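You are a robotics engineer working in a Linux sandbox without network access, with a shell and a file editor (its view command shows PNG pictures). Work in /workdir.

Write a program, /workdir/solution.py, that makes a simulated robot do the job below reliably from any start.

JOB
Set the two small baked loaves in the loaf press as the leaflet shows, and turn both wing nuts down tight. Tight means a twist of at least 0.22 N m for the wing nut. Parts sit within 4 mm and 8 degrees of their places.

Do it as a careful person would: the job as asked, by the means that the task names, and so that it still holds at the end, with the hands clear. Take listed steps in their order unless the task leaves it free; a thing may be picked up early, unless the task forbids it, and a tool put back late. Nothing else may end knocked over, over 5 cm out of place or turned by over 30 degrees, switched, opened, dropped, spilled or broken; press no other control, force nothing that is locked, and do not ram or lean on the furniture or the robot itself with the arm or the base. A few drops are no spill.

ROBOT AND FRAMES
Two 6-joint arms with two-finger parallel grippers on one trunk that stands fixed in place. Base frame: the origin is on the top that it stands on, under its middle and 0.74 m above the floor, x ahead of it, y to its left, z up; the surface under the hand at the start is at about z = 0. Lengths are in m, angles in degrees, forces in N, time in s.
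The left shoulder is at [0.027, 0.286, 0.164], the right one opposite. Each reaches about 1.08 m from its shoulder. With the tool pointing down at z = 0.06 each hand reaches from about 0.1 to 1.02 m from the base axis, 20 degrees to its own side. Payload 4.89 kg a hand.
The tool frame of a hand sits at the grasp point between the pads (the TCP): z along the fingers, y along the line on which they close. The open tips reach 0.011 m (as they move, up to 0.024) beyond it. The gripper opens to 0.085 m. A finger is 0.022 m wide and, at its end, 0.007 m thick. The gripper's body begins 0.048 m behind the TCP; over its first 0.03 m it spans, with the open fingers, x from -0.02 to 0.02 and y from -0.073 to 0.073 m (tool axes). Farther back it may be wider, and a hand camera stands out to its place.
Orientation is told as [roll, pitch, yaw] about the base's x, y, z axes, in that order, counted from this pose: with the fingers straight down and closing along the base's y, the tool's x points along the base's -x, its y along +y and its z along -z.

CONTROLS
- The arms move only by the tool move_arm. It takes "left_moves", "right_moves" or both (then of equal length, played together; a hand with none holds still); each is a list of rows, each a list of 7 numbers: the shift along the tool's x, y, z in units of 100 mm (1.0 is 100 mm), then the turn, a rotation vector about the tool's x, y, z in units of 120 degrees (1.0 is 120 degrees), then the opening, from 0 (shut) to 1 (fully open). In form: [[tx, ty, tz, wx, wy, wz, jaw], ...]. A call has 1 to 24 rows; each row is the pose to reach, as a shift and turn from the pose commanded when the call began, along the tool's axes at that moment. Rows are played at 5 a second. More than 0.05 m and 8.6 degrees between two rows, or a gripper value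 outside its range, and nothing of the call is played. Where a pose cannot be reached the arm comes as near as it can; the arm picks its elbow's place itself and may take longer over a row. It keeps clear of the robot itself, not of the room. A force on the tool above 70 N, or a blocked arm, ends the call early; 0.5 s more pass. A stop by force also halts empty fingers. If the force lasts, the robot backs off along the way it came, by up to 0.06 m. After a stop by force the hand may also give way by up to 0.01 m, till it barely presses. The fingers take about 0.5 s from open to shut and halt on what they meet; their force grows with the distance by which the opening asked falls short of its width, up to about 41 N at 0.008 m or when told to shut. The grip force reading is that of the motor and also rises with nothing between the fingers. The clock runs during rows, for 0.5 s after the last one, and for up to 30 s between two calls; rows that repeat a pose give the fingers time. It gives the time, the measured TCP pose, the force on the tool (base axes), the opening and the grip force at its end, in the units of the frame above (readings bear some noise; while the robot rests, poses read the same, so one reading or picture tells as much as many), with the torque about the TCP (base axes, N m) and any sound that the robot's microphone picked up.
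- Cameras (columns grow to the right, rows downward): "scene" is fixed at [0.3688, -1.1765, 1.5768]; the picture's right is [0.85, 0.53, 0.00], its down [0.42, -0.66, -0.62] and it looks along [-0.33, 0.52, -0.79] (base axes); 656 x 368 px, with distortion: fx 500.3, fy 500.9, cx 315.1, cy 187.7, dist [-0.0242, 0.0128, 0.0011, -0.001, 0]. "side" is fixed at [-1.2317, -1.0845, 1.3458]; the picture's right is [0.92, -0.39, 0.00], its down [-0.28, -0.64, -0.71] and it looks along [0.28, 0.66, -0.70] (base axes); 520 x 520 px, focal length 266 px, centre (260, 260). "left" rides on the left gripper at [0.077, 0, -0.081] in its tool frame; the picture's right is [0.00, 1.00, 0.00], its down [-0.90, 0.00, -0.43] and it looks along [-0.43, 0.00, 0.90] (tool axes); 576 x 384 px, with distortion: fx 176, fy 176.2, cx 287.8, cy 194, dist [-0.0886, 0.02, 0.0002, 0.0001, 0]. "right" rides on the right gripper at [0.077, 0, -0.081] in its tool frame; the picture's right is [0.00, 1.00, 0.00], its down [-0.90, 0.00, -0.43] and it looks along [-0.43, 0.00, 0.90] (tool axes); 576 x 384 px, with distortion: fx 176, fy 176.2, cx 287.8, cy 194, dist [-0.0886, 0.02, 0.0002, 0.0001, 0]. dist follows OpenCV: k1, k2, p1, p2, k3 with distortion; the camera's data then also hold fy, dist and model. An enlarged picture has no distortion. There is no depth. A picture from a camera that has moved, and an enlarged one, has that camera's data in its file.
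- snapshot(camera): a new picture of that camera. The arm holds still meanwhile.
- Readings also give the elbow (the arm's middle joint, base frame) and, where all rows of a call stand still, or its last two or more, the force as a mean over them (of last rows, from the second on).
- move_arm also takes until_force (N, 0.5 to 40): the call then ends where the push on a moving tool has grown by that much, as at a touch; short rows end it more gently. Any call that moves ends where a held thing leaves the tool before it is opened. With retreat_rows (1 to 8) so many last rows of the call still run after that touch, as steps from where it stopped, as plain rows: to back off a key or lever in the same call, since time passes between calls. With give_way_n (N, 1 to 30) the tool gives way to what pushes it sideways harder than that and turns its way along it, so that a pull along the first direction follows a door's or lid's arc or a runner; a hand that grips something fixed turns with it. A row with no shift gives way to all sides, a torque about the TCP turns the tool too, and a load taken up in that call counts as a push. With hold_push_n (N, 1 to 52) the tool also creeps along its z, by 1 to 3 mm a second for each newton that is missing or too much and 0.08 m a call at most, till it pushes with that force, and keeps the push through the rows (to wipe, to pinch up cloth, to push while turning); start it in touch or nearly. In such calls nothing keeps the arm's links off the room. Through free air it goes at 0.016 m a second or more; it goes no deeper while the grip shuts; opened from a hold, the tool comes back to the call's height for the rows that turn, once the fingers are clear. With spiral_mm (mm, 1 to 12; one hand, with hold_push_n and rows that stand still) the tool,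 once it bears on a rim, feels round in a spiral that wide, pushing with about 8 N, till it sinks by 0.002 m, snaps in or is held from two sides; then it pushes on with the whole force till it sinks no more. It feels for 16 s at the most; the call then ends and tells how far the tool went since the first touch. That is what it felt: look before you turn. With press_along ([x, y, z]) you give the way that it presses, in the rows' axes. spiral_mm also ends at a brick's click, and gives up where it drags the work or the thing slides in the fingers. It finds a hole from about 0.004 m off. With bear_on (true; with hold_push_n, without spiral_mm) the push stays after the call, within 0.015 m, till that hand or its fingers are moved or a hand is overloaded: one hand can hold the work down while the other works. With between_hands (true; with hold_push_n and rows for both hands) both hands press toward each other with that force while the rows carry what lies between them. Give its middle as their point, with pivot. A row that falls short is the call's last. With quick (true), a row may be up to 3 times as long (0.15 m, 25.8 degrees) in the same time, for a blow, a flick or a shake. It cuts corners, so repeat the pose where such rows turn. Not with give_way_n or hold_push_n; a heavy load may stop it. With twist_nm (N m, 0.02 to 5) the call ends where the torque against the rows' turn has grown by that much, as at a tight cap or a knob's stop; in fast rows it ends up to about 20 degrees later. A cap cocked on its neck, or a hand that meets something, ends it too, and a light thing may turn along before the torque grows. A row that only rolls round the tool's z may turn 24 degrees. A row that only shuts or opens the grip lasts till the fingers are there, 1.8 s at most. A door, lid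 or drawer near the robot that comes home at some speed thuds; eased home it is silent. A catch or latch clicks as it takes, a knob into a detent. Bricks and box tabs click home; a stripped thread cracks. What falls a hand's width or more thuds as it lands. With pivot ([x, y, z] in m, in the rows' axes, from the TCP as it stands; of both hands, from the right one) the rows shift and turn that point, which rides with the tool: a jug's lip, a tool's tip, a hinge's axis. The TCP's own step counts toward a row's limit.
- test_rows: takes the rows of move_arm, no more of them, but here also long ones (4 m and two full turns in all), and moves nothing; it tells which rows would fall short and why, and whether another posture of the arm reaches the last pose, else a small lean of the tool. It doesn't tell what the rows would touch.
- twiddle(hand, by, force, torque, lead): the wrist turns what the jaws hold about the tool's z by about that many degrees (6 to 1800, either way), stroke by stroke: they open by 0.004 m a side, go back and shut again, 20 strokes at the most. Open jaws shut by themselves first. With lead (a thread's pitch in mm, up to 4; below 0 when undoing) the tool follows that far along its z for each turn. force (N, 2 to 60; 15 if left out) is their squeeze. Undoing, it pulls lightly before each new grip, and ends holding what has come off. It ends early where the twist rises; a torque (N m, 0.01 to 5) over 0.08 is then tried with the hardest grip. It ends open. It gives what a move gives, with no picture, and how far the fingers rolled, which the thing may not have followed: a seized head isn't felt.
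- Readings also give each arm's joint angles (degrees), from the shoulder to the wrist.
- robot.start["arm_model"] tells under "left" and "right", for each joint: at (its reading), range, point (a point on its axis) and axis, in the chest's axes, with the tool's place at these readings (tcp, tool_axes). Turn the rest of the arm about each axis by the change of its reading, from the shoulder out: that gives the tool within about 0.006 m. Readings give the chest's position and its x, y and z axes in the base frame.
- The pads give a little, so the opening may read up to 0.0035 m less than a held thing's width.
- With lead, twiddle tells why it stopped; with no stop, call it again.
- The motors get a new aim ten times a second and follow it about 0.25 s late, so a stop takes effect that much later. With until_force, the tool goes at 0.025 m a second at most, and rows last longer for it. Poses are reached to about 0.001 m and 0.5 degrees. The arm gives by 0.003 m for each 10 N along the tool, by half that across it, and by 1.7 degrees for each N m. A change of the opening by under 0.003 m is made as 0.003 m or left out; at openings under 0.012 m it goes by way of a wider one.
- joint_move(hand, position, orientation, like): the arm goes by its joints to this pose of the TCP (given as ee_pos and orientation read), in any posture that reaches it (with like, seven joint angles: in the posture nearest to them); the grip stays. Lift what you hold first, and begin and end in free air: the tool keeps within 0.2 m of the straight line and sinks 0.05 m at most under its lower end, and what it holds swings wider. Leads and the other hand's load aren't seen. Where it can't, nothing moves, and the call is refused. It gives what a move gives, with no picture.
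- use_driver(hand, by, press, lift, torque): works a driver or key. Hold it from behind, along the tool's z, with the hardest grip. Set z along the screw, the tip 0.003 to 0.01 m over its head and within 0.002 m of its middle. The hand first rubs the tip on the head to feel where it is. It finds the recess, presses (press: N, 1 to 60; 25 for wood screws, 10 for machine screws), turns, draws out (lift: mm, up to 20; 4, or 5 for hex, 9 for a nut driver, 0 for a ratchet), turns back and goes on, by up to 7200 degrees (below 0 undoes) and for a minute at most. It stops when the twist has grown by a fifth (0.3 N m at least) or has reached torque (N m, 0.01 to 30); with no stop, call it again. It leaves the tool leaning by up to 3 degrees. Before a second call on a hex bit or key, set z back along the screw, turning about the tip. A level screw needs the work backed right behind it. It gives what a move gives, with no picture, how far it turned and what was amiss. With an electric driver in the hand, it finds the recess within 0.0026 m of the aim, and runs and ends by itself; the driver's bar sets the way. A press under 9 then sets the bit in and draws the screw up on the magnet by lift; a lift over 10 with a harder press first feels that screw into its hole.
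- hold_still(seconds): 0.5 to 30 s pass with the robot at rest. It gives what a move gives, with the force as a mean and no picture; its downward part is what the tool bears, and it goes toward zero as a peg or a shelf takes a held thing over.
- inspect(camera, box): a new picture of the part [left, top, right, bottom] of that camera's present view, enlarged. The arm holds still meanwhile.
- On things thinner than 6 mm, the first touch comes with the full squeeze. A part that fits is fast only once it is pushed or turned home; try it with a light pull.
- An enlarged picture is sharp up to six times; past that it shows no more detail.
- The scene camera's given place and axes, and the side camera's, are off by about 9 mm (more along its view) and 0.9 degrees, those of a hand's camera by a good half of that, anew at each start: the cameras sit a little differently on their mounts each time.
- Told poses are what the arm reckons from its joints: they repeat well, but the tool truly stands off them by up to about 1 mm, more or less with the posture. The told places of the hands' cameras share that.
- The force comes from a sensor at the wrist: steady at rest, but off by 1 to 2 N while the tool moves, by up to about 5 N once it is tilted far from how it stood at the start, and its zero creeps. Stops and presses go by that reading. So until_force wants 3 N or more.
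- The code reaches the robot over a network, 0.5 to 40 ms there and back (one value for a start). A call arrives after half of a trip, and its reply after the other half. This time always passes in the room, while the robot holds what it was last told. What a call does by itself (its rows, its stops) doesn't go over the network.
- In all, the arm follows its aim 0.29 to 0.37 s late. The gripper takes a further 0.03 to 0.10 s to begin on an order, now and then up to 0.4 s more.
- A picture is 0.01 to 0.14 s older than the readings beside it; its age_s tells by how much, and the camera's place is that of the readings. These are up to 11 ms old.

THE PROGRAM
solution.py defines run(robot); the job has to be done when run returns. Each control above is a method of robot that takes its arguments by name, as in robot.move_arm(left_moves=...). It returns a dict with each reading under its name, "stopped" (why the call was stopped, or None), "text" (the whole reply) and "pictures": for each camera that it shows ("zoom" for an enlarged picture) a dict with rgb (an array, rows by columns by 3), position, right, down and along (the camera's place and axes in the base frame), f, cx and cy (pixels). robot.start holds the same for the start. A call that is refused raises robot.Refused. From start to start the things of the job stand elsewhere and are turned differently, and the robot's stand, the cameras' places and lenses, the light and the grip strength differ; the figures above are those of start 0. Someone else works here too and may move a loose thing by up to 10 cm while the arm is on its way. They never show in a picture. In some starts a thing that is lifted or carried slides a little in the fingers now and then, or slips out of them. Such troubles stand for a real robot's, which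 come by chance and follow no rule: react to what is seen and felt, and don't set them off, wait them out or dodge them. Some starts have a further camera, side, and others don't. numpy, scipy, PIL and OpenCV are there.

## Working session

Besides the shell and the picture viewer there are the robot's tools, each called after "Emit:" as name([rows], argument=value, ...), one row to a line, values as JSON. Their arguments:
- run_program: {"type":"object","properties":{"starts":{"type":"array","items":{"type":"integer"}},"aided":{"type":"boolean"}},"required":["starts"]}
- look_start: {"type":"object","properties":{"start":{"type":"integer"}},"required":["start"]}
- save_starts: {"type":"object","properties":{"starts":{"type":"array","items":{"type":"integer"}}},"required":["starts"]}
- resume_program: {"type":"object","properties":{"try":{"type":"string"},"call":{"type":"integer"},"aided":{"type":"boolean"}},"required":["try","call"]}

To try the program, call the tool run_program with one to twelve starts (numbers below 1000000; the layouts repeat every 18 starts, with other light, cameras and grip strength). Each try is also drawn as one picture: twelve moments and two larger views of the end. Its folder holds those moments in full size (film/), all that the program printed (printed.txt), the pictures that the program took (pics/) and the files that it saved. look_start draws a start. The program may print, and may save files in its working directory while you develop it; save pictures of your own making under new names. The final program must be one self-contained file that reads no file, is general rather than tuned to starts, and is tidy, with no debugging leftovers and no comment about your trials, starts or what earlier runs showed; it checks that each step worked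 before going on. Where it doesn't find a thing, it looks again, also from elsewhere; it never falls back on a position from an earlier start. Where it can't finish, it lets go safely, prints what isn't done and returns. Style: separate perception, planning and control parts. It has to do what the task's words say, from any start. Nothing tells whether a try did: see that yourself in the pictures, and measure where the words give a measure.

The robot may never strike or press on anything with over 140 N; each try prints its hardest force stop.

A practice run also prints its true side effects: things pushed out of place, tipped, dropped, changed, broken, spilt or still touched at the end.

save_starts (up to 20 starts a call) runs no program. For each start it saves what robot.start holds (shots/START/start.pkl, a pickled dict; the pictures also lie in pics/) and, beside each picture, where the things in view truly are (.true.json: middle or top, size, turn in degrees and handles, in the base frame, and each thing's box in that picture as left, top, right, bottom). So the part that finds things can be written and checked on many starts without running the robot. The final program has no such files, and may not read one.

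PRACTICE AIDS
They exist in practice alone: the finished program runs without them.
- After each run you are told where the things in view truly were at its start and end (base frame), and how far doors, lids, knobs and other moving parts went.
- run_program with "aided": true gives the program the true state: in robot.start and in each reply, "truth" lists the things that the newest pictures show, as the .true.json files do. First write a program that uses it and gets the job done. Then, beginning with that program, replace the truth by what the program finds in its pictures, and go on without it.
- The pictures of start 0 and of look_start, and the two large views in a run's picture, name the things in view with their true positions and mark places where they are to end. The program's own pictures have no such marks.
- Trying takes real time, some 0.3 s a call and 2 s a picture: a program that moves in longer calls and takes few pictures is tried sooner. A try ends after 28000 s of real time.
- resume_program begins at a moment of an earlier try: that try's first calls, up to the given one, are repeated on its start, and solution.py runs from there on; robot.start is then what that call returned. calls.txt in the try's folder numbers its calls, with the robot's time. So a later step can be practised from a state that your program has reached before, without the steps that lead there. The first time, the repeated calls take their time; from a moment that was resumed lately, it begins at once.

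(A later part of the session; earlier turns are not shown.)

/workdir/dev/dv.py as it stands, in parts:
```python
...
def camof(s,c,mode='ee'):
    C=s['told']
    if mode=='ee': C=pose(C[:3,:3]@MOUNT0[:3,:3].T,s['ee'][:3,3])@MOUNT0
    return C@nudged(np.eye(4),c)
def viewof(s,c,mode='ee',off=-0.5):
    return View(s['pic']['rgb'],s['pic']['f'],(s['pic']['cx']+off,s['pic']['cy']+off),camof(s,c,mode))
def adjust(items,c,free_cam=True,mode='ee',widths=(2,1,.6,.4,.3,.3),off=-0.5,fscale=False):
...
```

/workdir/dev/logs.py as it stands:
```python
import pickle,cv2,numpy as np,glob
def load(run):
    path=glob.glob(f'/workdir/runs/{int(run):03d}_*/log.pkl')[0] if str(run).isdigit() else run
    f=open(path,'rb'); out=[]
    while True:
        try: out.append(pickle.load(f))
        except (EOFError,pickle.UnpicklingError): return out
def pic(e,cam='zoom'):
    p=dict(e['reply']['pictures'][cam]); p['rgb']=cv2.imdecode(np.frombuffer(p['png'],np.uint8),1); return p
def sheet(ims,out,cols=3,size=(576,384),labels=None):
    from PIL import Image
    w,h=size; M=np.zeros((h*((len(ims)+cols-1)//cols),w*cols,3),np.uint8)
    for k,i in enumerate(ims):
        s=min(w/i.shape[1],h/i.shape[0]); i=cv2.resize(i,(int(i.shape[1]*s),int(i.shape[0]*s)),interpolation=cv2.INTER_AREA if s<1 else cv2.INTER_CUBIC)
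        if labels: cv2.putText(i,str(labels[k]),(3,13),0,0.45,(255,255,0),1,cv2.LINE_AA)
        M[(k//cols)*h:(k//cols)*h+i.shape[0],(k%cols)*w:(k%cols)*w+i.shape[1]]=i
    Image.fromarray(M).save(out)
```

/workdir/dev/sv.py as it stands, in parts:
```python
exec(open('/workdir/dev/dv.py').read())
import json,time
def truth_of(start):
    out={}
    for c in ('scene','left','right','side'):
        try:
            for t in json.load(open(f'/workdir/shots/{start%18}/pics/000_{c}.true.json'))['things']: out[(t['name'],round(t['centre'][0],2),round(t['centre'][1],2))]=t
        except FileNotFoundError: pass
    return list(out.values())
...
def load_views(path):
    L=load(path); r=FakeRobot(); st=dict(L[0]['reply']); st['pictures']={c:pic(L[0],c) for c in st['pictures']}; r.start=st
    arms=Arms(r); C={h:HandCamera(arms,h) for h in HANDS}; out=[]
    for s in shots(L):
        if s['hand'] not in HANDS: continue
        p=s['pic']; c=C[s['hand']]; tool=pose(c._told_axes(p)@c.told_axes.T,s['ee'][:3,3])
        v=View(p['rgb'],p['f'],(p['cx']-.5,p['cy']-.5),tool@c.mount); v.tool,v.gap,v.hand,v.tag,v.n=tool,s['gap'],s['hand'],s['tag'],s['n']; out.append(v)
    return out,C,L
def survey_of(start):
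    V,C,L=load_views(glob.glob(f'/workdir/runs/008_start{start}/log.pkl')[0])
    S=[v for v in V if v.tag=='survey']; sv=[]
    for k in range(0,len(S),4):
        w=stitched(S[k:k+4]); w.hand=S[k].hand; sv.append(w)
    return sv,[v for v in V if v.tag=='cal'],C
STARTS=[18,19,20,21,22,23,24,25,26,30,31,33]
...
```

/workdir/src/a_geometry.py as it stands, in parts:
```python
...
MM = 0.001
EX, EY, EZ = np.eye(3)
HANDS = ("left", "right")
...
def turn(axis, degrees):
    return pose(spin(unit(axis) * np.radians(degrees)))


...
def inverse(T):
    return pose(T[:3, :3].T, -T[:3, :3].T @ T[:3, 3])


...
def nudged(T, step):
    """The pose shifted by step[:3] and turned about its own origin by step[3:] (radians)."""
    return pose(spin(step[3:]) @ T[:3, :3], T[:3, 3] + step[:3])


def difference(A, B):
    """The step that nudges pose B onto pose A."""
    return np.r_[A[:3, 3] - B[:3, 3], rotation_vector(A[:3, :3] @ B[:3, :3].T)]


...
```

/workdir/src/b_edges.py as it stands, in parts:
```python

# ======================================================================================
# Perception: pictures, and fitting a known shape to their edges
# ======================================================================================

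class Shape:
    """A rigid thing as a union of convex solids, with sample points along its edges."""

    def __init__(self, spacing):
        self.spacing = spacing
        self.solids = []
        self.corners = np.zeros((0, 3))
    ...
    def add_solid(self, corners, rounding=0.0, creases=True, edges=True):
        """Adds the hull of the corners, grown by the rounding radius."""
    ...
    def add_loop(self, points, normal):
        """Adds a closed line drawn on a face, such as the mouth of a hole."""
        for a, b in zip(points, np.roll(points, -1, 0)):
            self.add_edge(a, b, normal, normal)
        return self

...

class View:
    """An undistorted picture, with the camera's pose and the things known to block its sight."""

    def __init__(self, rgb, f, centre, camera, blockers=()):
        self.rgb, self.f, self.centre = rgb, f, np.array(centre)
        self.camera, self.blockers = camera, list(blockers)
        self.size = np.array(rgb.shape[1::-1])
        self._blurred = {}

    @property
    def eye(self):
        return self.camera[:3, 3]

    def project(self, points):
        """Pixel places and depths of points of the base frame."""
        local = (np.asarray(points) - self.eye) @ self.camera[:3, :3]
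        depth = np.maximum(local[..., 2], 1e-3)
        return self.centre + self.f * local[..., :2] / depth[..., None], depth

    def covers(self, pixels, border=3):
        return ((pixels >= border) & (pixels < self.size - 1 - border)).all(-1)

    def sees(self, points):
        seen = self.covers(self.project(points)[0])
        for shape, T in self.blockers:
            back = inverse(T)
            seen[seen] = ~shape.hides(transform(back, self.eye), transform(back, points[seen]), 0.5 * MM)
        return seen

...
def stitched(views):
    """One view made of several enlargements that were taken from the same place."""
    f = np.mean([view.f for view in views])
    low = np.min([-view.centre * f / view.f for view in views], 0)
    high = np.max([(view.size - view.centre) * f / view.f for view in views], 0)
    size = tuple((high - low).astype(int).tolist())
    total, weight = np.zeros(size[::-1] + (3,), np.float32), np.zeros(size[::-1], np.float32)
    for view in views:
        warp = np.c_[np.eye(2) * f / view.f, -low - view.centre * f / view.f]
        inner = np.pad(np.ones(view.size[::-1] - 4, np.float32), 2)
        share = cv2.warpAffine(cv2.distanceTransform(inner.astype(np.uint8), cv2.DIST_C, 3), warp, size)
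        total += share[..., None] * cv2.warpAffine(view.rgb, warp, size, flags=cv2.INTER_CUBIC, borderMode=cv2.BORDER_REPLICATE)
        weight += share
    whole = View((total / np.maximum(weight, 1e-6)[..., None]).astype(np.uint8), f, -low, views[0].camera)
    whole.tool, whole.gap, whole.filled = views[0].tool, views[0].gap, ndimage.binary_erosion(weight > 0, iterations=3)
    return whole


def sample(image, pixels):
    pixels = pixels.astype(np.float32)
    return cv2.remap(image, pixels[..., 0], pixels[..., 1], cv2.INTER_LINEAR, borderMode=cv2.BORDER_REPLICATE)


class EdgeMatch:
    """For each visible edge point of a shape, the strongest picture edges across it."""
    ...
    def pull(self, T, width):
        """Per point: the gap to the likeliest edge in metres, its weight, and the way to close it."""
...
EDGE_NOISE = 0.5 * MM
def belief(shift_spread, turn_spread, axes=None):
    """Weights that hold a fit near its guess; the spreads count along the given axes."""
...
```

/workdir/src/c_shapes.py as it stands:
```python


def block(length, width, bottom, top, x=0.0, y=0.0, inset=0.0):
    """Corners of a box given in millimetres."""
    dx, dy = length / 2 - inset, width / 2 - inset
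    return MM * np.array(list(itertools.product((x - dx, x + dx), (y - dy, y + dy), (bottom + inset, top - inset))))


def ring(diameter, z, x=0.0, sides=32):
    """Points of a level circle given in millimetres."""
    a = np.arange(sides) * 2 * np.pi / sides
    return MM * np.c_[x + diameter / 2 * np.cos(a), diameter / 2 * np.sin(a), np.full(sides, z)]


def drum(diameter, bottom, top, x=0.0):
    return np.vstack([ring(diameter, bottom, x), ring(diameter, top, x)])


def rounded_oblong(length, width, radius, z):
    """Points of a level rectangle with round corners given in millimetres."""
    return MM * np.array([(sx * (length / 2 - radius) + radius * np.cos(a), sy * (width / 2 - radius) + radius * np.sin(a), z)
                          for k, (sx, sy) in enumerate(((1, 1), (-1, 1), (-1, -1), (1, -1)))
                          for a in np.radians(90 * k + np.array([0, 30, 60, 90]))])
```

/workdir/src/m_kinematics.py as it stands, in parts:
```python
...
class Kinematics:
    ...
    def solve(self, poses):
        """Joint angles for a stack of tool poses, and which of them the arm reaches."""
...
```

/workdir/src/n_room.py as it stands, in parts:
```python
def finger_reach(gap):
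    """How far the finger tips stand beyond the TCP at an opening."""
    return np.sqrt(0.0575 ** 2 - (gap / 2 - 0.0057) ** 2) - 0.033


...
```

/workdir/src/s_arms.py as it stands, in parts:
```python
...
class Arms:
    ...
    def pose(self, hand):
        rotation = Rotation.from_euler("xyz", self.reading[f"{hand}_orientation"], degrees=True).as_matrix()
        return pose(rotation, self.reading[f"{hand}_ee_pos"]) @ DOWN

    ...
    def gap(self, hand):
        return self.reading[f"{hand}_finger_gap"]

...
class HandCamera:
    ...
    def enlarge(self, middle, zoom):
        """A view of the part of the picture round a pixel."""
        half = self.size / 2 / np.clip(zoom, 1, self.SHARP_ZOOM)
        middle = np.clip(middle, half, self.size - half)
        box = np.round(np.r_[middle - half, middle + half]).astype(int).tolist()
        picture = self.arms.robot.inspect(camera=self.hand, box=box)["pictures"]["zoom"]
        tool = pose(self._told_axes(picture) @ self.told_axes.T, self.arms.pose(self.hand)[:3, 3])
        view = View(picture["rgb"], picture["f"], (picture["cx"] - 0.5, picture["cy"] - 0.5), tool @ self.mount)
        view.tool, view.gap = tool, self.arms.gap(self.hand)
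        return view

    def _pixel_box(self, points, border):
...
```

View /tmp/g.png

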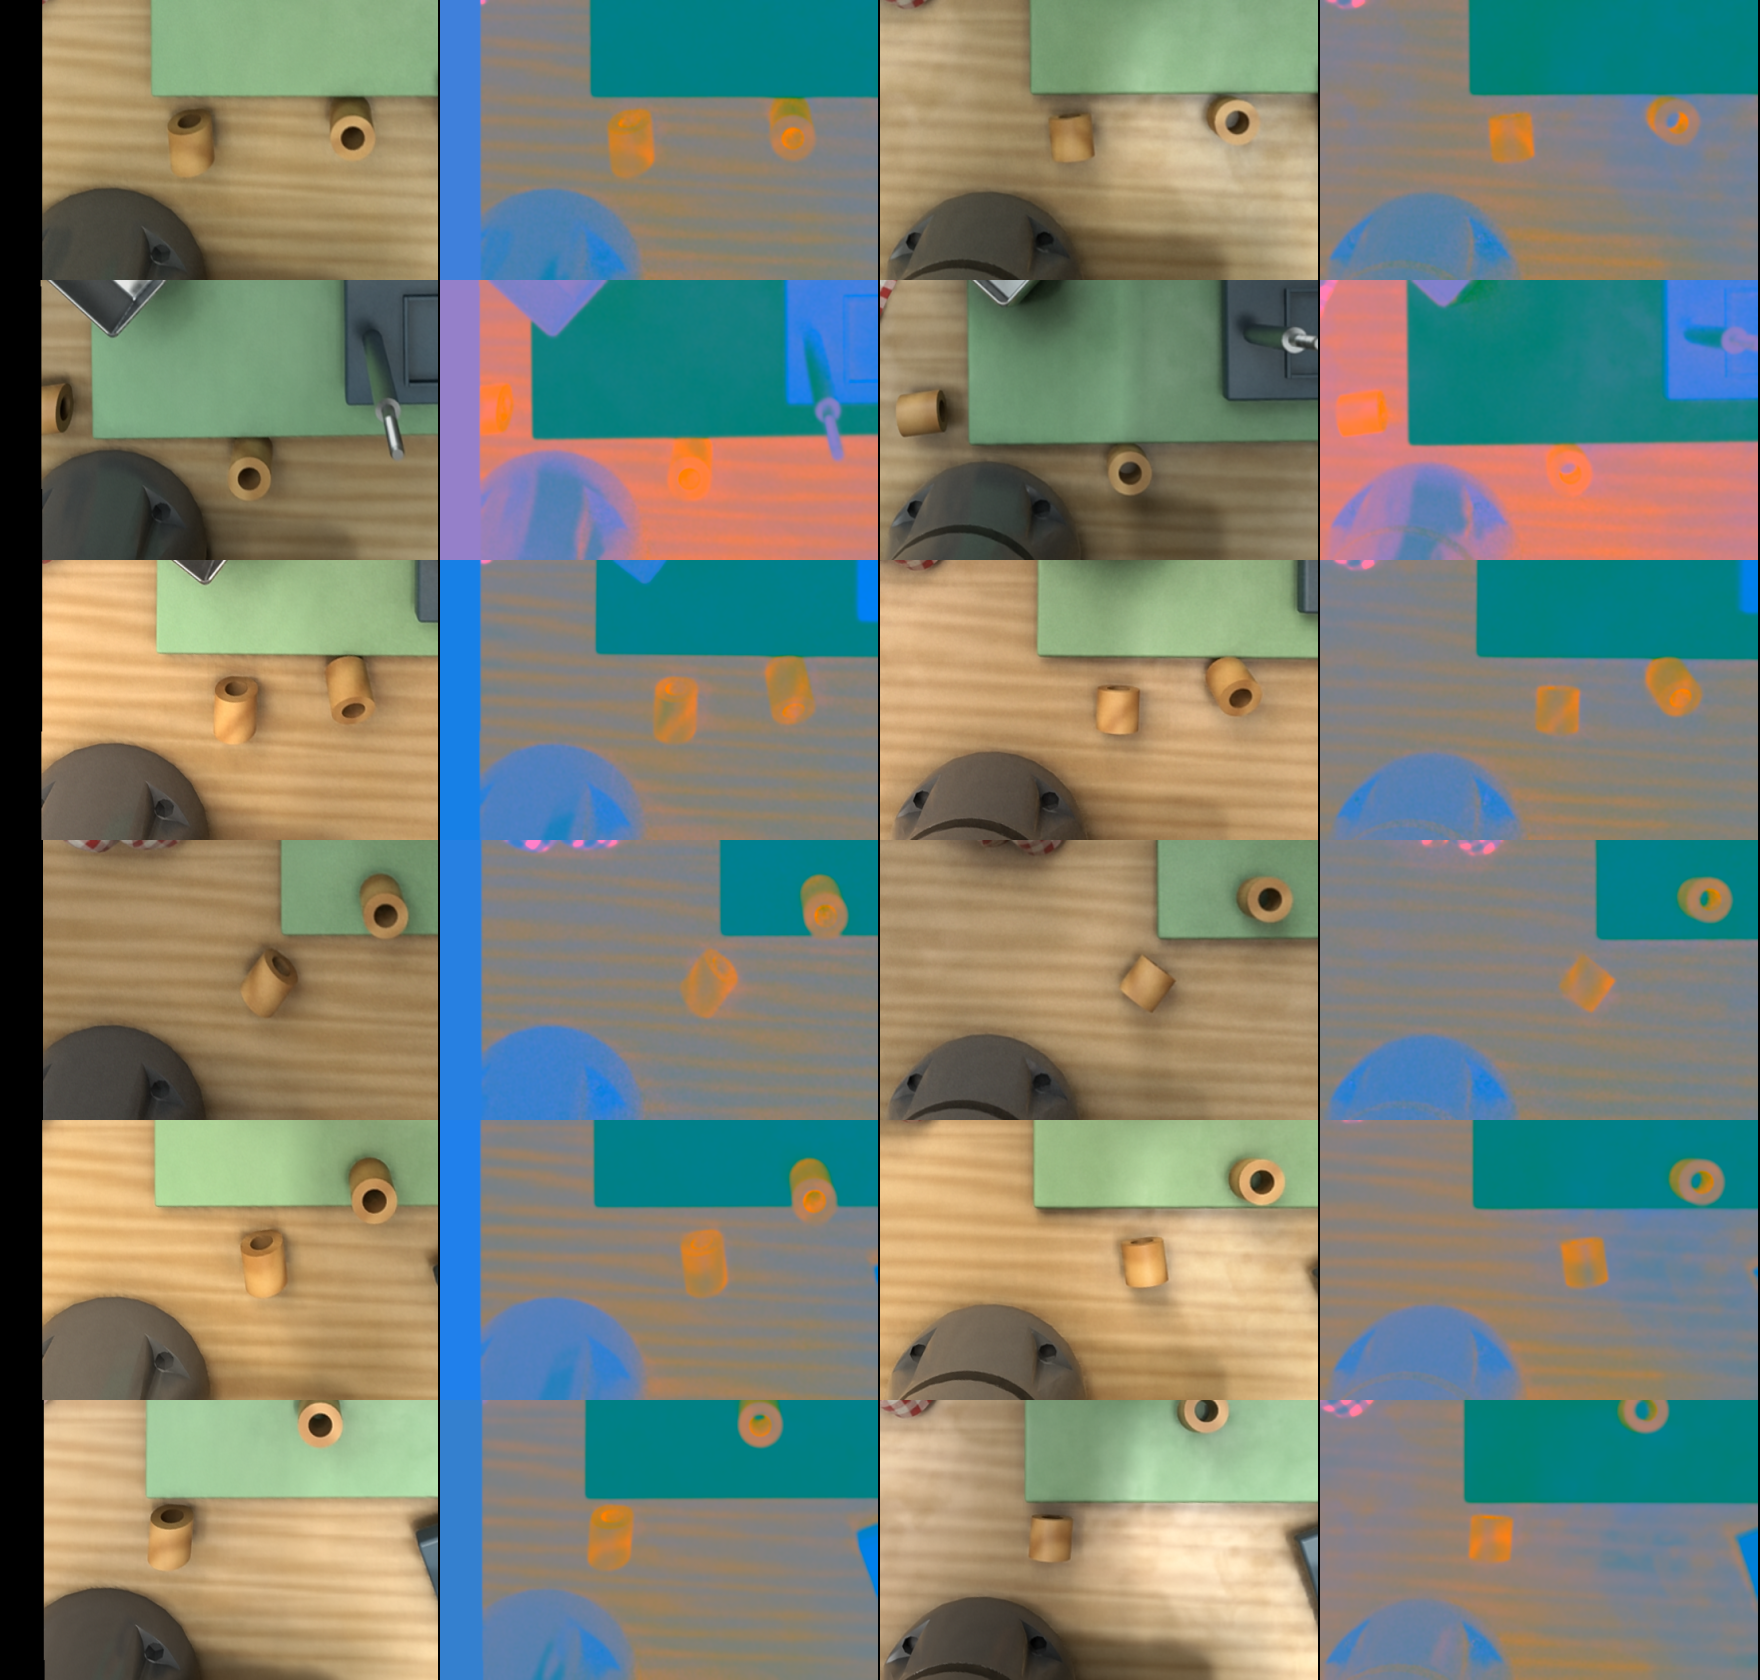

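```bash
cd /workdir && python3 - <<'E'
p='/workdir/src/b_edges.py'; s=open(p).read()
a=s.index('class View:'); b=s.index('    @property\n    def eye')
s=s[:a]+'''class View:
    """An undistorted picture from a hand camera, and what is known to block its sight."""

    def __init__(self, rgb, f, centre, tool, mount, filled=None):
        self.rgb, self.f, self.centre = rgb, f, np.array(centre)
        self.tool, self.camera = tool, tool @ mount
        self.size = np.array(rgb.shape[1::-1])
        self.filled = np.pad(np.ones(self.size[::-1] - 6, bool), 3) if filled is None else filled
        self.blockers = []
        self._blurred = {}

'''+s[b:]
s=s.replace('''    def covers(self, pixels, border=3):
        return ((pixels >= border) & (pixels < self.size - 1 - border)).all(-1)
''','''    def covers(self, pixels):
        columns, rows = np.moveaxis(np.clip(np.rint(pixels), 0, self.size - 1).astype(int), -1, 0)
        return self.filled[rows, columns]
''')
a=s.index('    whole = View((total'); b=s.index('def sample(image')
s=s[:a]+'''    rgb = (total / np.maximum(weight, 1e-6)[..., None]).astype(np.uint8)
    tool = views[0].tool
    return View(rgb, f, -low, tool, inverse(tool) @ views[0].camera, ndimage.binary_erosion(weight > 0, iterations=3))


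'''+s[b:]
s+='''

def calibrated_mount(mount, views, landmarks, widths=(5, 3, 2, 1.2, 0.8, 0.5, 0.4, 0.4)):
    """Adjusts a camera's mount, and the poses of (shape, pose, hold) landmarks, until all views agree."""
    told, guesses = mount, [T for _, T, _ in landmarks]
    poses, unknowns = list(guesses), 6 + 6 * len(landmarks)
    for width in MM * np.array(widths):
        normal, right, support = np.zeros((unknowns, unknowns)), np.zeros(unknowns), []
        normal[:6, :6] = belief(8 * MM, 0.8)
        right[:6] = normal[:6, :6] @ difference(told, mount)
        for k, (shape, _, hold) in enumerate(landmarks):
            own = slice(6 * k + 6, 6 * k + 12)
            normal[own, own] += hold
            right[own] += hold @ difference(guesses[k], poses[k])
            for view in views:
                view.camera = view.tool @ mount
                match = EdgeMatch(view, shape, poses[k], 2.5 * width + 0.5 * MM)
                if match.count:
                    points, gaps, weights, way, found = match.pull(poses[k], width)
                    rows = np.zeros((match.count, unknowns))
                    rows[:, :6] = -np.c_[way @ view.tool[:3, :3], np.cross(points - view.eye, way) @ view.tool[:3, :3]]
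                    rows[:, own] = np.c_[way, np.cross(points - poses[k][:3, 3], way)]
                    weighted = rows.T * weights / max(EDGE_NOISE, 0.5 * width) ** 2
                    normal += weighted @ rows
                    right += weighted @ gaps
                    support.append(found.mean())
        step = np.linalg.solve(normal, right).reshape(-1, 6)
        mount, poses = nudged(mount, step[0]), [nudged(T, move) for T, move in zip(poses, step[1:])]
    for view in views:
        view.camera = view.tool @ mount
    return mount, poses, support
'''
open(p,'w').write(s)
p='/workdir/src/s_arms.py'; s=open(p).read()
s=s.replace('''        view = View(picture["rgb"], picture["f"], (picture["cx"] - 0.5, picture["cy"] - 0.5), tool @ self.mount)
        view.tool, view.gap = tool, self.arms.gap(self.hand)
        return view
''','''        return View(picture["rgb"], picture["f"], (picture["cx"] - 0.5, picture["cy"] - 0.5), tool, self.mount)
''')
open(p,'w').write(s)
p='/workdir/dev/sv.py'; s=open(p).read()
s=s.replace("tool@c.mount); v.tool,v.gap,v.hand,v.tag,v.n=tool,s['gap'],s['hand'],s['tag'],s['n']; out.append(v)","tool,c.mount); v.gap,v.hand,v.tag,v.n=s['gap'],s['hand'],s['tag'],s['n']; v.blockers=[(hand_shape(v.gap),tool)]; out.append(v)")
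s=s.replace("w.hand=S[k].hand;","w.hand=S[k].hand; w.blockers=S[k].blockers;")
open(p,'w').write(s)
p='/workdir/dev/dv.py'; s=open(p).read()
s=s.replace("camof(s,c,mode))","camof(s,c,mode),np.eye(4))")
open(p,'w').write(s)
E
cat >> src/c_shapes.py <<'E'


def tube_shape(diameter, bore, height, spacing):
    shape = Shape(spacing).add_solid(drum(diameter, 0, height))
    return shape.add_loop(ring(bore, height, sides=20), EZ).add_loop(ring(bore, 0, sides=20), -EZ)


def base_shape():
    shape = Shape(7 * MM).add_solid(block(290, 100, 0, 18, inset=3), 3 * MM, creases=False)
    for side in (-1, 1):
        x = side * STUD_X
        shape.add_solid(drum(15, 18, SHOULDER_Z, x))
        shape.add_solid(np.vstack([drum(7.8, SHOULDER_Z, STUD_TOP_Z - 2, x), ring(5.7, STUD_TOP_Z, x)]))
        for end in (-1, 1):
            shape.add_solid(block(3, 66, 17, 22, side * SEAT_X + end * 48.5))
            for y in (-31.5, 31.5):
                shape.add_solid(block(35, 3, 17, 22, side * SEAT_X + end * 29.5, y))
    return shape


def bar_shape():
    shape = Shape(5 * MM).add_solid(block(284, 32, 0, 14))
    for x in (-STUD_X, STUD_X):
        shape.add_loop(ring(10, 14, x, 16), EZ).add_loop(ring(10, 0, x, 16), -EZ)
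    return shape


def mould_shape():
    outer = np.vstack([rounded_oblong(91.5, 57.5, 6, z) for z in (0, 54)])
    return Shape(4 * MM).add_solid(outer).add_loop(rounded_oblong(86.7, 53.3, 3.5, 54), EZ)


def plate_shape():
    shape = Shape(3 * MM).add_solid(block(83, 49, 0, 8, inset=1.7), 1.7 * MM, creases=False)
    return shape.add_solid(np.vstack([drum(16, 8, 25.4), ring(12, 29)]))


WING = [(7, 2.6), (18.7, 6.2), (21, 16.8), (20.6, 18.8), (19, 20.2), (14, 21.1), (12, 20.2), (7, 11.8)]


def nut_shape():
    shape = tube_shape(17, 8.7, 12, 1.5 * MM)
    for side in (-1, 1):
        shape.add_solid(MM * np.array([(side * x, y, z) for x, z in WING for y in (-1.85, 1.85)]))
    return shape


def hand_shape(gap):
    """The fingers and the palm at an opening, as far as they can block the hand camera's sight."""
    y, z = gap / 2 / MM, finger_reach(gap) / MM
    shape = Shape(1).add_solid(block(40, 60, -110, -48), edges=False)
    for side in (-1, 1):
        pieces = [block(23, 8, z - 38, z + 0.5, y=y + 3.8), block(16, 14, z - 42, z - 6, y=y + 7),
                  np.vstack([block(40, 16, z - 50, z - 37, y=y + 9), block(30, 14, z - 58, z - 44, y=y + 27),
                             block(40, 66, -92, -80, y=36)])]
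        for corners in pieces:
            shape.add_solid(corners * [1, side, 1], edges=False)
    return shape
E
python3 - <<'E'
p='/workdir/src/c_shapes.py'; s=open(p).read()
s=s.replace('def block(length','''# ======================================================================================
# The parts of the loaf press. Each has its origin under its middle and x along its length.
# Their measures are in millimetres.
# ======================================================================================

STUD_X, SHOULDER_Z, STUD_TOP_Z = 125, 100, 136.5
SEAT_X, SEAT_Z = 52, 18


def block(length''',1)
open(p,'w').write(s)
E
cat > /tmp/t1.py <<'E'
exec(open('/workdir/dev/sv.py').read())
bar=bar_shape(); board=Shape(12*MM).add_solid(block(680,310,0,12,inset=1),1*MM,creases=False)
for s in STARTS:
    sv,cal,C=survey_of(s); tr={t['name']:t for t in truth_of(s)}
    b=np.array(tr['press bar']['centre'])-[0,0,.007]
    for h in HANDS:
        out=[]; M0=None
        for sel in ([0,1,2,3],[1,2,3],[1,3],[2,3]):
            V=[v for v in sv if v.hand==h]+[[v for v in cal if v.hand==h][i] for i in sel]
            T=pose(turn(EZ,-90)[:3,:3],b+[.003,-.003,0]); t=time.time()
            M,P,sup=calibrated_mount(C[h].mount,V,[(bar,T,belief([.02,.02,.005],[1,1,5]))])
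            if M0 is None: M0=M; out.append(f"{(difference(M,C[h].mount)[:3]*1e3).round(1)} bar err {((P[0][:3,3]-b)*1e3).round(1)} sup {np.round(sup,1)}")
            else:
                out.append(str(((M@inverse(M0))[:3,3]*1e3).round(1)))
        print(s,h[0],*out)
E
python3 /tmp/t1.py
```

```text
18 l [-6.3 -4.6  9.8] bar err [0.1 0.1 0.5] sup [0.7 0.8 0.9 0.9 0.8 0.9] [-0.3 -0.4  0. ] [-0.7 -0.6  0.1] [-0.7  0.   0.6]
18 r [2.7 1.3 0.8] bar err [-0.1 -0.2 -0. ] sup [0.7 0.7 0.9 0.8 0.8 0.9] [-0.5  0.5  0.1] [-0.9  0.3 -1. ] [-0.4 -0.8  1.2]
19 l [ 3.1 -2.   1.1] bar err [-0.1 -0.2  0.2] sup [0.7 0.8 0.9 0.9 0.8 0.9] [-0.3 -0.4  0.1] [-0.8  0.8 -2.1] [-1.4  0.4  2.1]
19 r [-2.8  1.3 -1.9] bar err [-0.3  0.4  0.1] sup [0.7 0.8 0.9 0.9 0.8 0.9] [-0.6  0.9  0.3] [-0.8  1.   0.3] [-0.7  0.4  0.9]
20 l [-3.4 -0.7  0.6] bar err [-0.   0.2  0.2] sup [0.9 0.7 0.9 0.9 0.9 0.9] [-0.3 -0.4  0.2] [-0.7  0.3 -1.2] [-0.3  0.6  1.1]
20 r [5.7 5.6 2.4] bar err [-0.7  0.8 -0.2] sup [0.8 0.5 0.8 0.8 0.8 0.9] [0.1 3.8 0.1] [ -1.5  -3.7 -11. ] [-2.5 -4.9  9. ]
21 l [-5.7 -1.8 11.5] bar err [-0.4  0.4  0.1] sup [0.7 0.8 0.9 0.9 0.8 0.9] [-0.5 -0.6  0.1] [-0.7  0.9 -2.7] [-0.8  0.6  1.4]
21 r [0.8 3.  0.1] bar err [0.3 0.1 0.6] sup [0.7 0.9 0.9 0.9 0.8 0.9] [-0.1  0.1 -0. ] [-0.3 -0.3 -0.8] [-0.7 -0.2  0.9]
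22 l [-2.7 -8.  -0.7] bar err [-0.7  0.2 -0.2] sup [0.8 0.8 0.9 0.9 0.8 0.9] [-0.3 -0.6  0.2] [-0.7 -0.2 -0.7] [-0.   0.3  0.6]
22 r [ 3.3  2.4 -4.7] bar err [-0.1 -0.2  0. ] sup [0.7 0.8 0.9 0.9 0.8 0.9] [-0.4  0.6  0.2] [-0.8 -0.1 -1.6] [-0.2 -0.9  1.2]
23 l [-4.5 -3.4 -1.6] bar err [ 0.6 -0.6  0.1] sup [0.8 0.8 0.9 0.9 0.9 0.9] [-0.  -0.2  0.1] [-0.7  0.8 -2.1] [-0.3  1.5  1.9]
23 r [ 5.4  1.2 -7.4] bar err [ 0.7 -0.5  0.3] sup [0.8 0.8 0.9 0.9 0.9 0.9] [-0.3  0.4  0.1] [-0.5  0.  -0.8] [-0.8 -0.6  1.4]
24 l [0.7 2.2 5. ] bar err [0.3 0.1 0.2] sup [0.7 0.8 0.9 0.9 0.9 0.9] [-0.3 -0.3 -0. ] [-0.4  0.1 -0.4] [-1.3 -0.5  1. ]
24 r [-1.3  2.3  4.5] bar err [0.3 0.1 0.2] sup [0.7 0.8 0.9 0.9 0.9 0.9] [-0.1  0.1 -0.1] [-0.3 -0.3 -1. ] [-0.5 -0.7  0.9]
25 l [ 1.6 -4.9  4.3] bar err [-0.1 -0.1 -0.1] sup [0.8 0.8 0.9 0.9 0.9 0.9] [-0.  -0.1 -0. ] [-0.8  1.4 -3. ] [-1.5  2.4  3.8]
25 r [ 3.1  0.2 -2.1] bar err [-0.3 -0.5 -0.1] sup [0.9 0.9 0.9 0.9 0.9 0.9] [-0.4  0.5  0.1] [-1.  -0.3 -1.5] [-0.7 -0.8  1.4]
26 l [-6.8  1.3  0. ] bar err [-0.  -0.2 -0. ] sup [0.7 0.8 0.9 0.9 0.9 0.9] [-0.3 -0.4  0.2] [-0.4 -0.7  0.6] [-0.4 -0.5  0.3]
26 r [-0.   0.6 -6.6] bar err [-0.1 -0.7 -0.6] sup [0.8 0.9 0.9 0.9 0.9 0.9] [ 0.  -0.1 -0.2] [-0.3 -0.5 -1.2] [-0.2 -0.6  0.4]
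30 l [ 3.7  1.7 -1.9] bar err [-0.1  0.8 -0.1] sup [0.8 0.8 0.9 0.9 0.9 0.9] [-0.6 -0.8  0.1] [-0.6 -1.1  0.8] [-0.1 -0.5 -0.3]
30 r [-1.7  1.4  2. ] bar err [-0.6  0.5  0.5] sup [0.7 0.8 0.9 0.9 0.9 0.9] [ 0.  -0.2 -0.3] [-0.3 -1.1 -2. ] [-1.1 -0.2  1.5]
31 l [ 2.3 -1.1  8.9] bar err [ 0.1  0.2 -0.3] sup [0.7 0.9 0.9 0.9 0.8 0.9] [-0.1 -0.2 -0. ] [ -5.6   1.1 -13. ] [-0.4  0.4  0.7]
31 r [1.2 1.1 6. ] bar err [ 0.7 -0.   0.5] sup [0.7 0.9 0.9 0.9 0.8 0.9] [ 0.1 -0.2 -0.1] [-0.1 -0.6 -1. ] [-0.6 -0.4  1. ]
33 l [-2.   5.3 -3.6] bar err [-0.8  0.2  4.8] sup [0.6 0.7 0.9 0.3 0.8 0.8] [-2.8 -2.7  1.6] [-3.9 -0.4 -2.7] [-3.4 -1.1  3.7]
33 r [6.1 1.4 1.9] bar err [0.5 0.3 0.3] sup [0.7 0.8 0.9 0.9 0.8 0.9] [-0.1  3.7 -0.1] [-0.5 -0.6 -8.8] [-1.4 -0.2  5.6]
```

```bash
cd /workdir && cat > /tmp/t2.py <<'E'
exec(open('/workdir/dev/sv.py').read())
import pickle
bar=bar_shape(); rng=np.random.default_rng(0); data={}; boards=[]
mounts={}
for s in STARTS:
    sv,cal,C=survey_of(s); TR=truth_of(s); tr={t['name']:t for t in TR}
    b=np.array(tr['press bar']['centre'])-[0,0,.007]
    for h in HANDS:
        V=[v for v in sv+cal if v.hand==h]
        M,P,sup=calibrated_mount(C[h].mount,V,[(bar,pose(turn(EZ,-90)[:3,:3],b),belief([.001,.001,.001],[1,1,1]))],widths=(8,6,5,3,2,1.2,.8,.5,.4,.4))
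        mounts[s,h]=M
        if min(sup)<.55: print(s,h,np.round(sup,2))
    for v in sv:
        L=np.log(cv2.GaussianBlur(v.rgb.astype(np.float32),(0,0),1.0)+6)
        def col(P):
            P=P[v.sees(P)]
            if len(P)==0: return np.zeros((0,3))
            x=sample(L,v.project(P)[0][None])[0]; return np.c_[x[:,0]-x[:,1],x[:,2]-x[:,1],x[:,1]]
        g=col(b+np.c_[rng.uniform(-.17,.11,500),rng.uniform(-.33,.33,500),np.full(500,0)]); g=g[g[:,0]<-.08]; g=g[g[:,1]<-.05]; ref=np.median(g,0); boards.append(ref)
        data.setdefault('board',[]).append(g[:60]-ref)
        P=np.c_[rng.uniform(.12,.62,300),rng.uniform(-.45,.43,300),np.zeros(300)]; d=P-b; P=P[((d[:,0]<-.22)|(d[:,0]>.15)&(abs(d[:,1])>.3)|(abs(d[:,1])>.38))]
        data.setdefault('table',[]).append(col(P)[:60]-ref)
        for t in TR:
            if t['name'] in('green board','loaf press leaflet','red napkin'): continue
            c=np.array(t['centre']); sz=np.array(t['size']); R=turn(EZ,t['yaw'])[:3,:3]; n=30
            loc=rng.uniform(-.38,.38,(n,3))*sz; loc[:,2]=sz[2]/2
            if 'base' in t['name']:
                if t['tilt']: continue
                loc[:,2]=-sz[2]/2+.018
            if 'plate' in t['name']: loc[:,2]=-sz[2]/2+.008
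            if 'spacer' in t['name']: loc=rng.uniform(-.3,.3,(n,3))*sz
            if 'nut' in t['name']: loc=rng.uniform(-.25,.25,(n,3))*sz*[1,.3,1]
            data.setdefault(t['name'],[]).append(col(c+loc@R.T)-ref)
pickle.dump(mounts,open('/workdir/dev/mounts.pkl','wb'))
boards=np.array(boards); print('board ref',boards.mean(0),boards.std(0),boards.min(0),boards.max(0))
im=np.full((900,1300,3),255,np.uint8)
cols=dict(zip(data,[(0,160,0),(190,160,110),(0,0,0),(255,0,255),(0,0,255),(255,0,0),(0,200,200),(255,140,0),(130,130,130),(140,0,200)]))
for k,(n,d) in enumerate(data.items()):
    d=np.vstack(d); print(n.ljust(18),len(d),np.median(d,0).round(2),np.percentile(d,5,0).round(2),np.percentile(d,95,0).round(2))
    for p in d[:2500]: cv2.circle(im,(int(350+p[0]*750),int(450-p[1]*550)),1,cols[n],-1)
    cv2.putText(im,n,(10,20+20*k),0,.6,cols[n],2)
for a in np.arange(-.4,1.21,.2):
    for bb in np.arange(-.8,.81,.2): cv2.drawMarker(im,(int(350+a*750),int(450-bb*550)),(0,0,0),0,10)
sheet([im],'/tmp/g.png',1,(1300,900))
E
python3 /tmp/t2.py
```

```text
board ref [-0.1945 -0.2923  5.0816] [0.0472 0.0419 0.1511] [-0.2912 -0.3575  4.7628] [-0.1042 -0.2068  5.3771]
board              2880 [ 0. -0. -0.] [-0.03 -0.05 -0.5 ] [0.04 0.05 0.23]
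table              1789 [ 0.4  -0.05 -0.29] [ 0.03 -0.18 -0.93] [0.48 0.34 0.2 ]
press bar          1188 [ 0.49 -0.15 -0.17] [ 0.42 -0.24 -0.36] [ 0.56 -0.03  0.05]
press mould        1440 [0.21 0.25 0.04] [ 0.18  0.21 -1.02] [0.26 0.31 0.48]
small baked loaf   1482 [ 0.52  0.05 -0.53] [ 0.37 -0.09 -1.06] [ 0.63  0.17 -0.05]
pressing plate     1514 [0.25 0.16 0.09] [ 0.22  0.08 -0.54] [0.29 0.2  0.31]
wooden spacer      1491 [ 0.46 -0.19 -0.16] [ 0.26 -0.34 -1.36] [ 0.56 -0.01  0.19]
black washer       1573 [ 0.2   0.22 -0.83] [ 0.03  0.03 -1.15] [ 0.24  0.26 -0.22]
wing nut           2046 [ 0.19  0.19 -0.4 ] [ 0.03  0.   -0.98] [0.25 0.28 0.3 ]
press base         487 [ 0.03  0.35 -0.45] [-0.03  0.25 -0.88] [ 0.1   0.4  -0.24]
```

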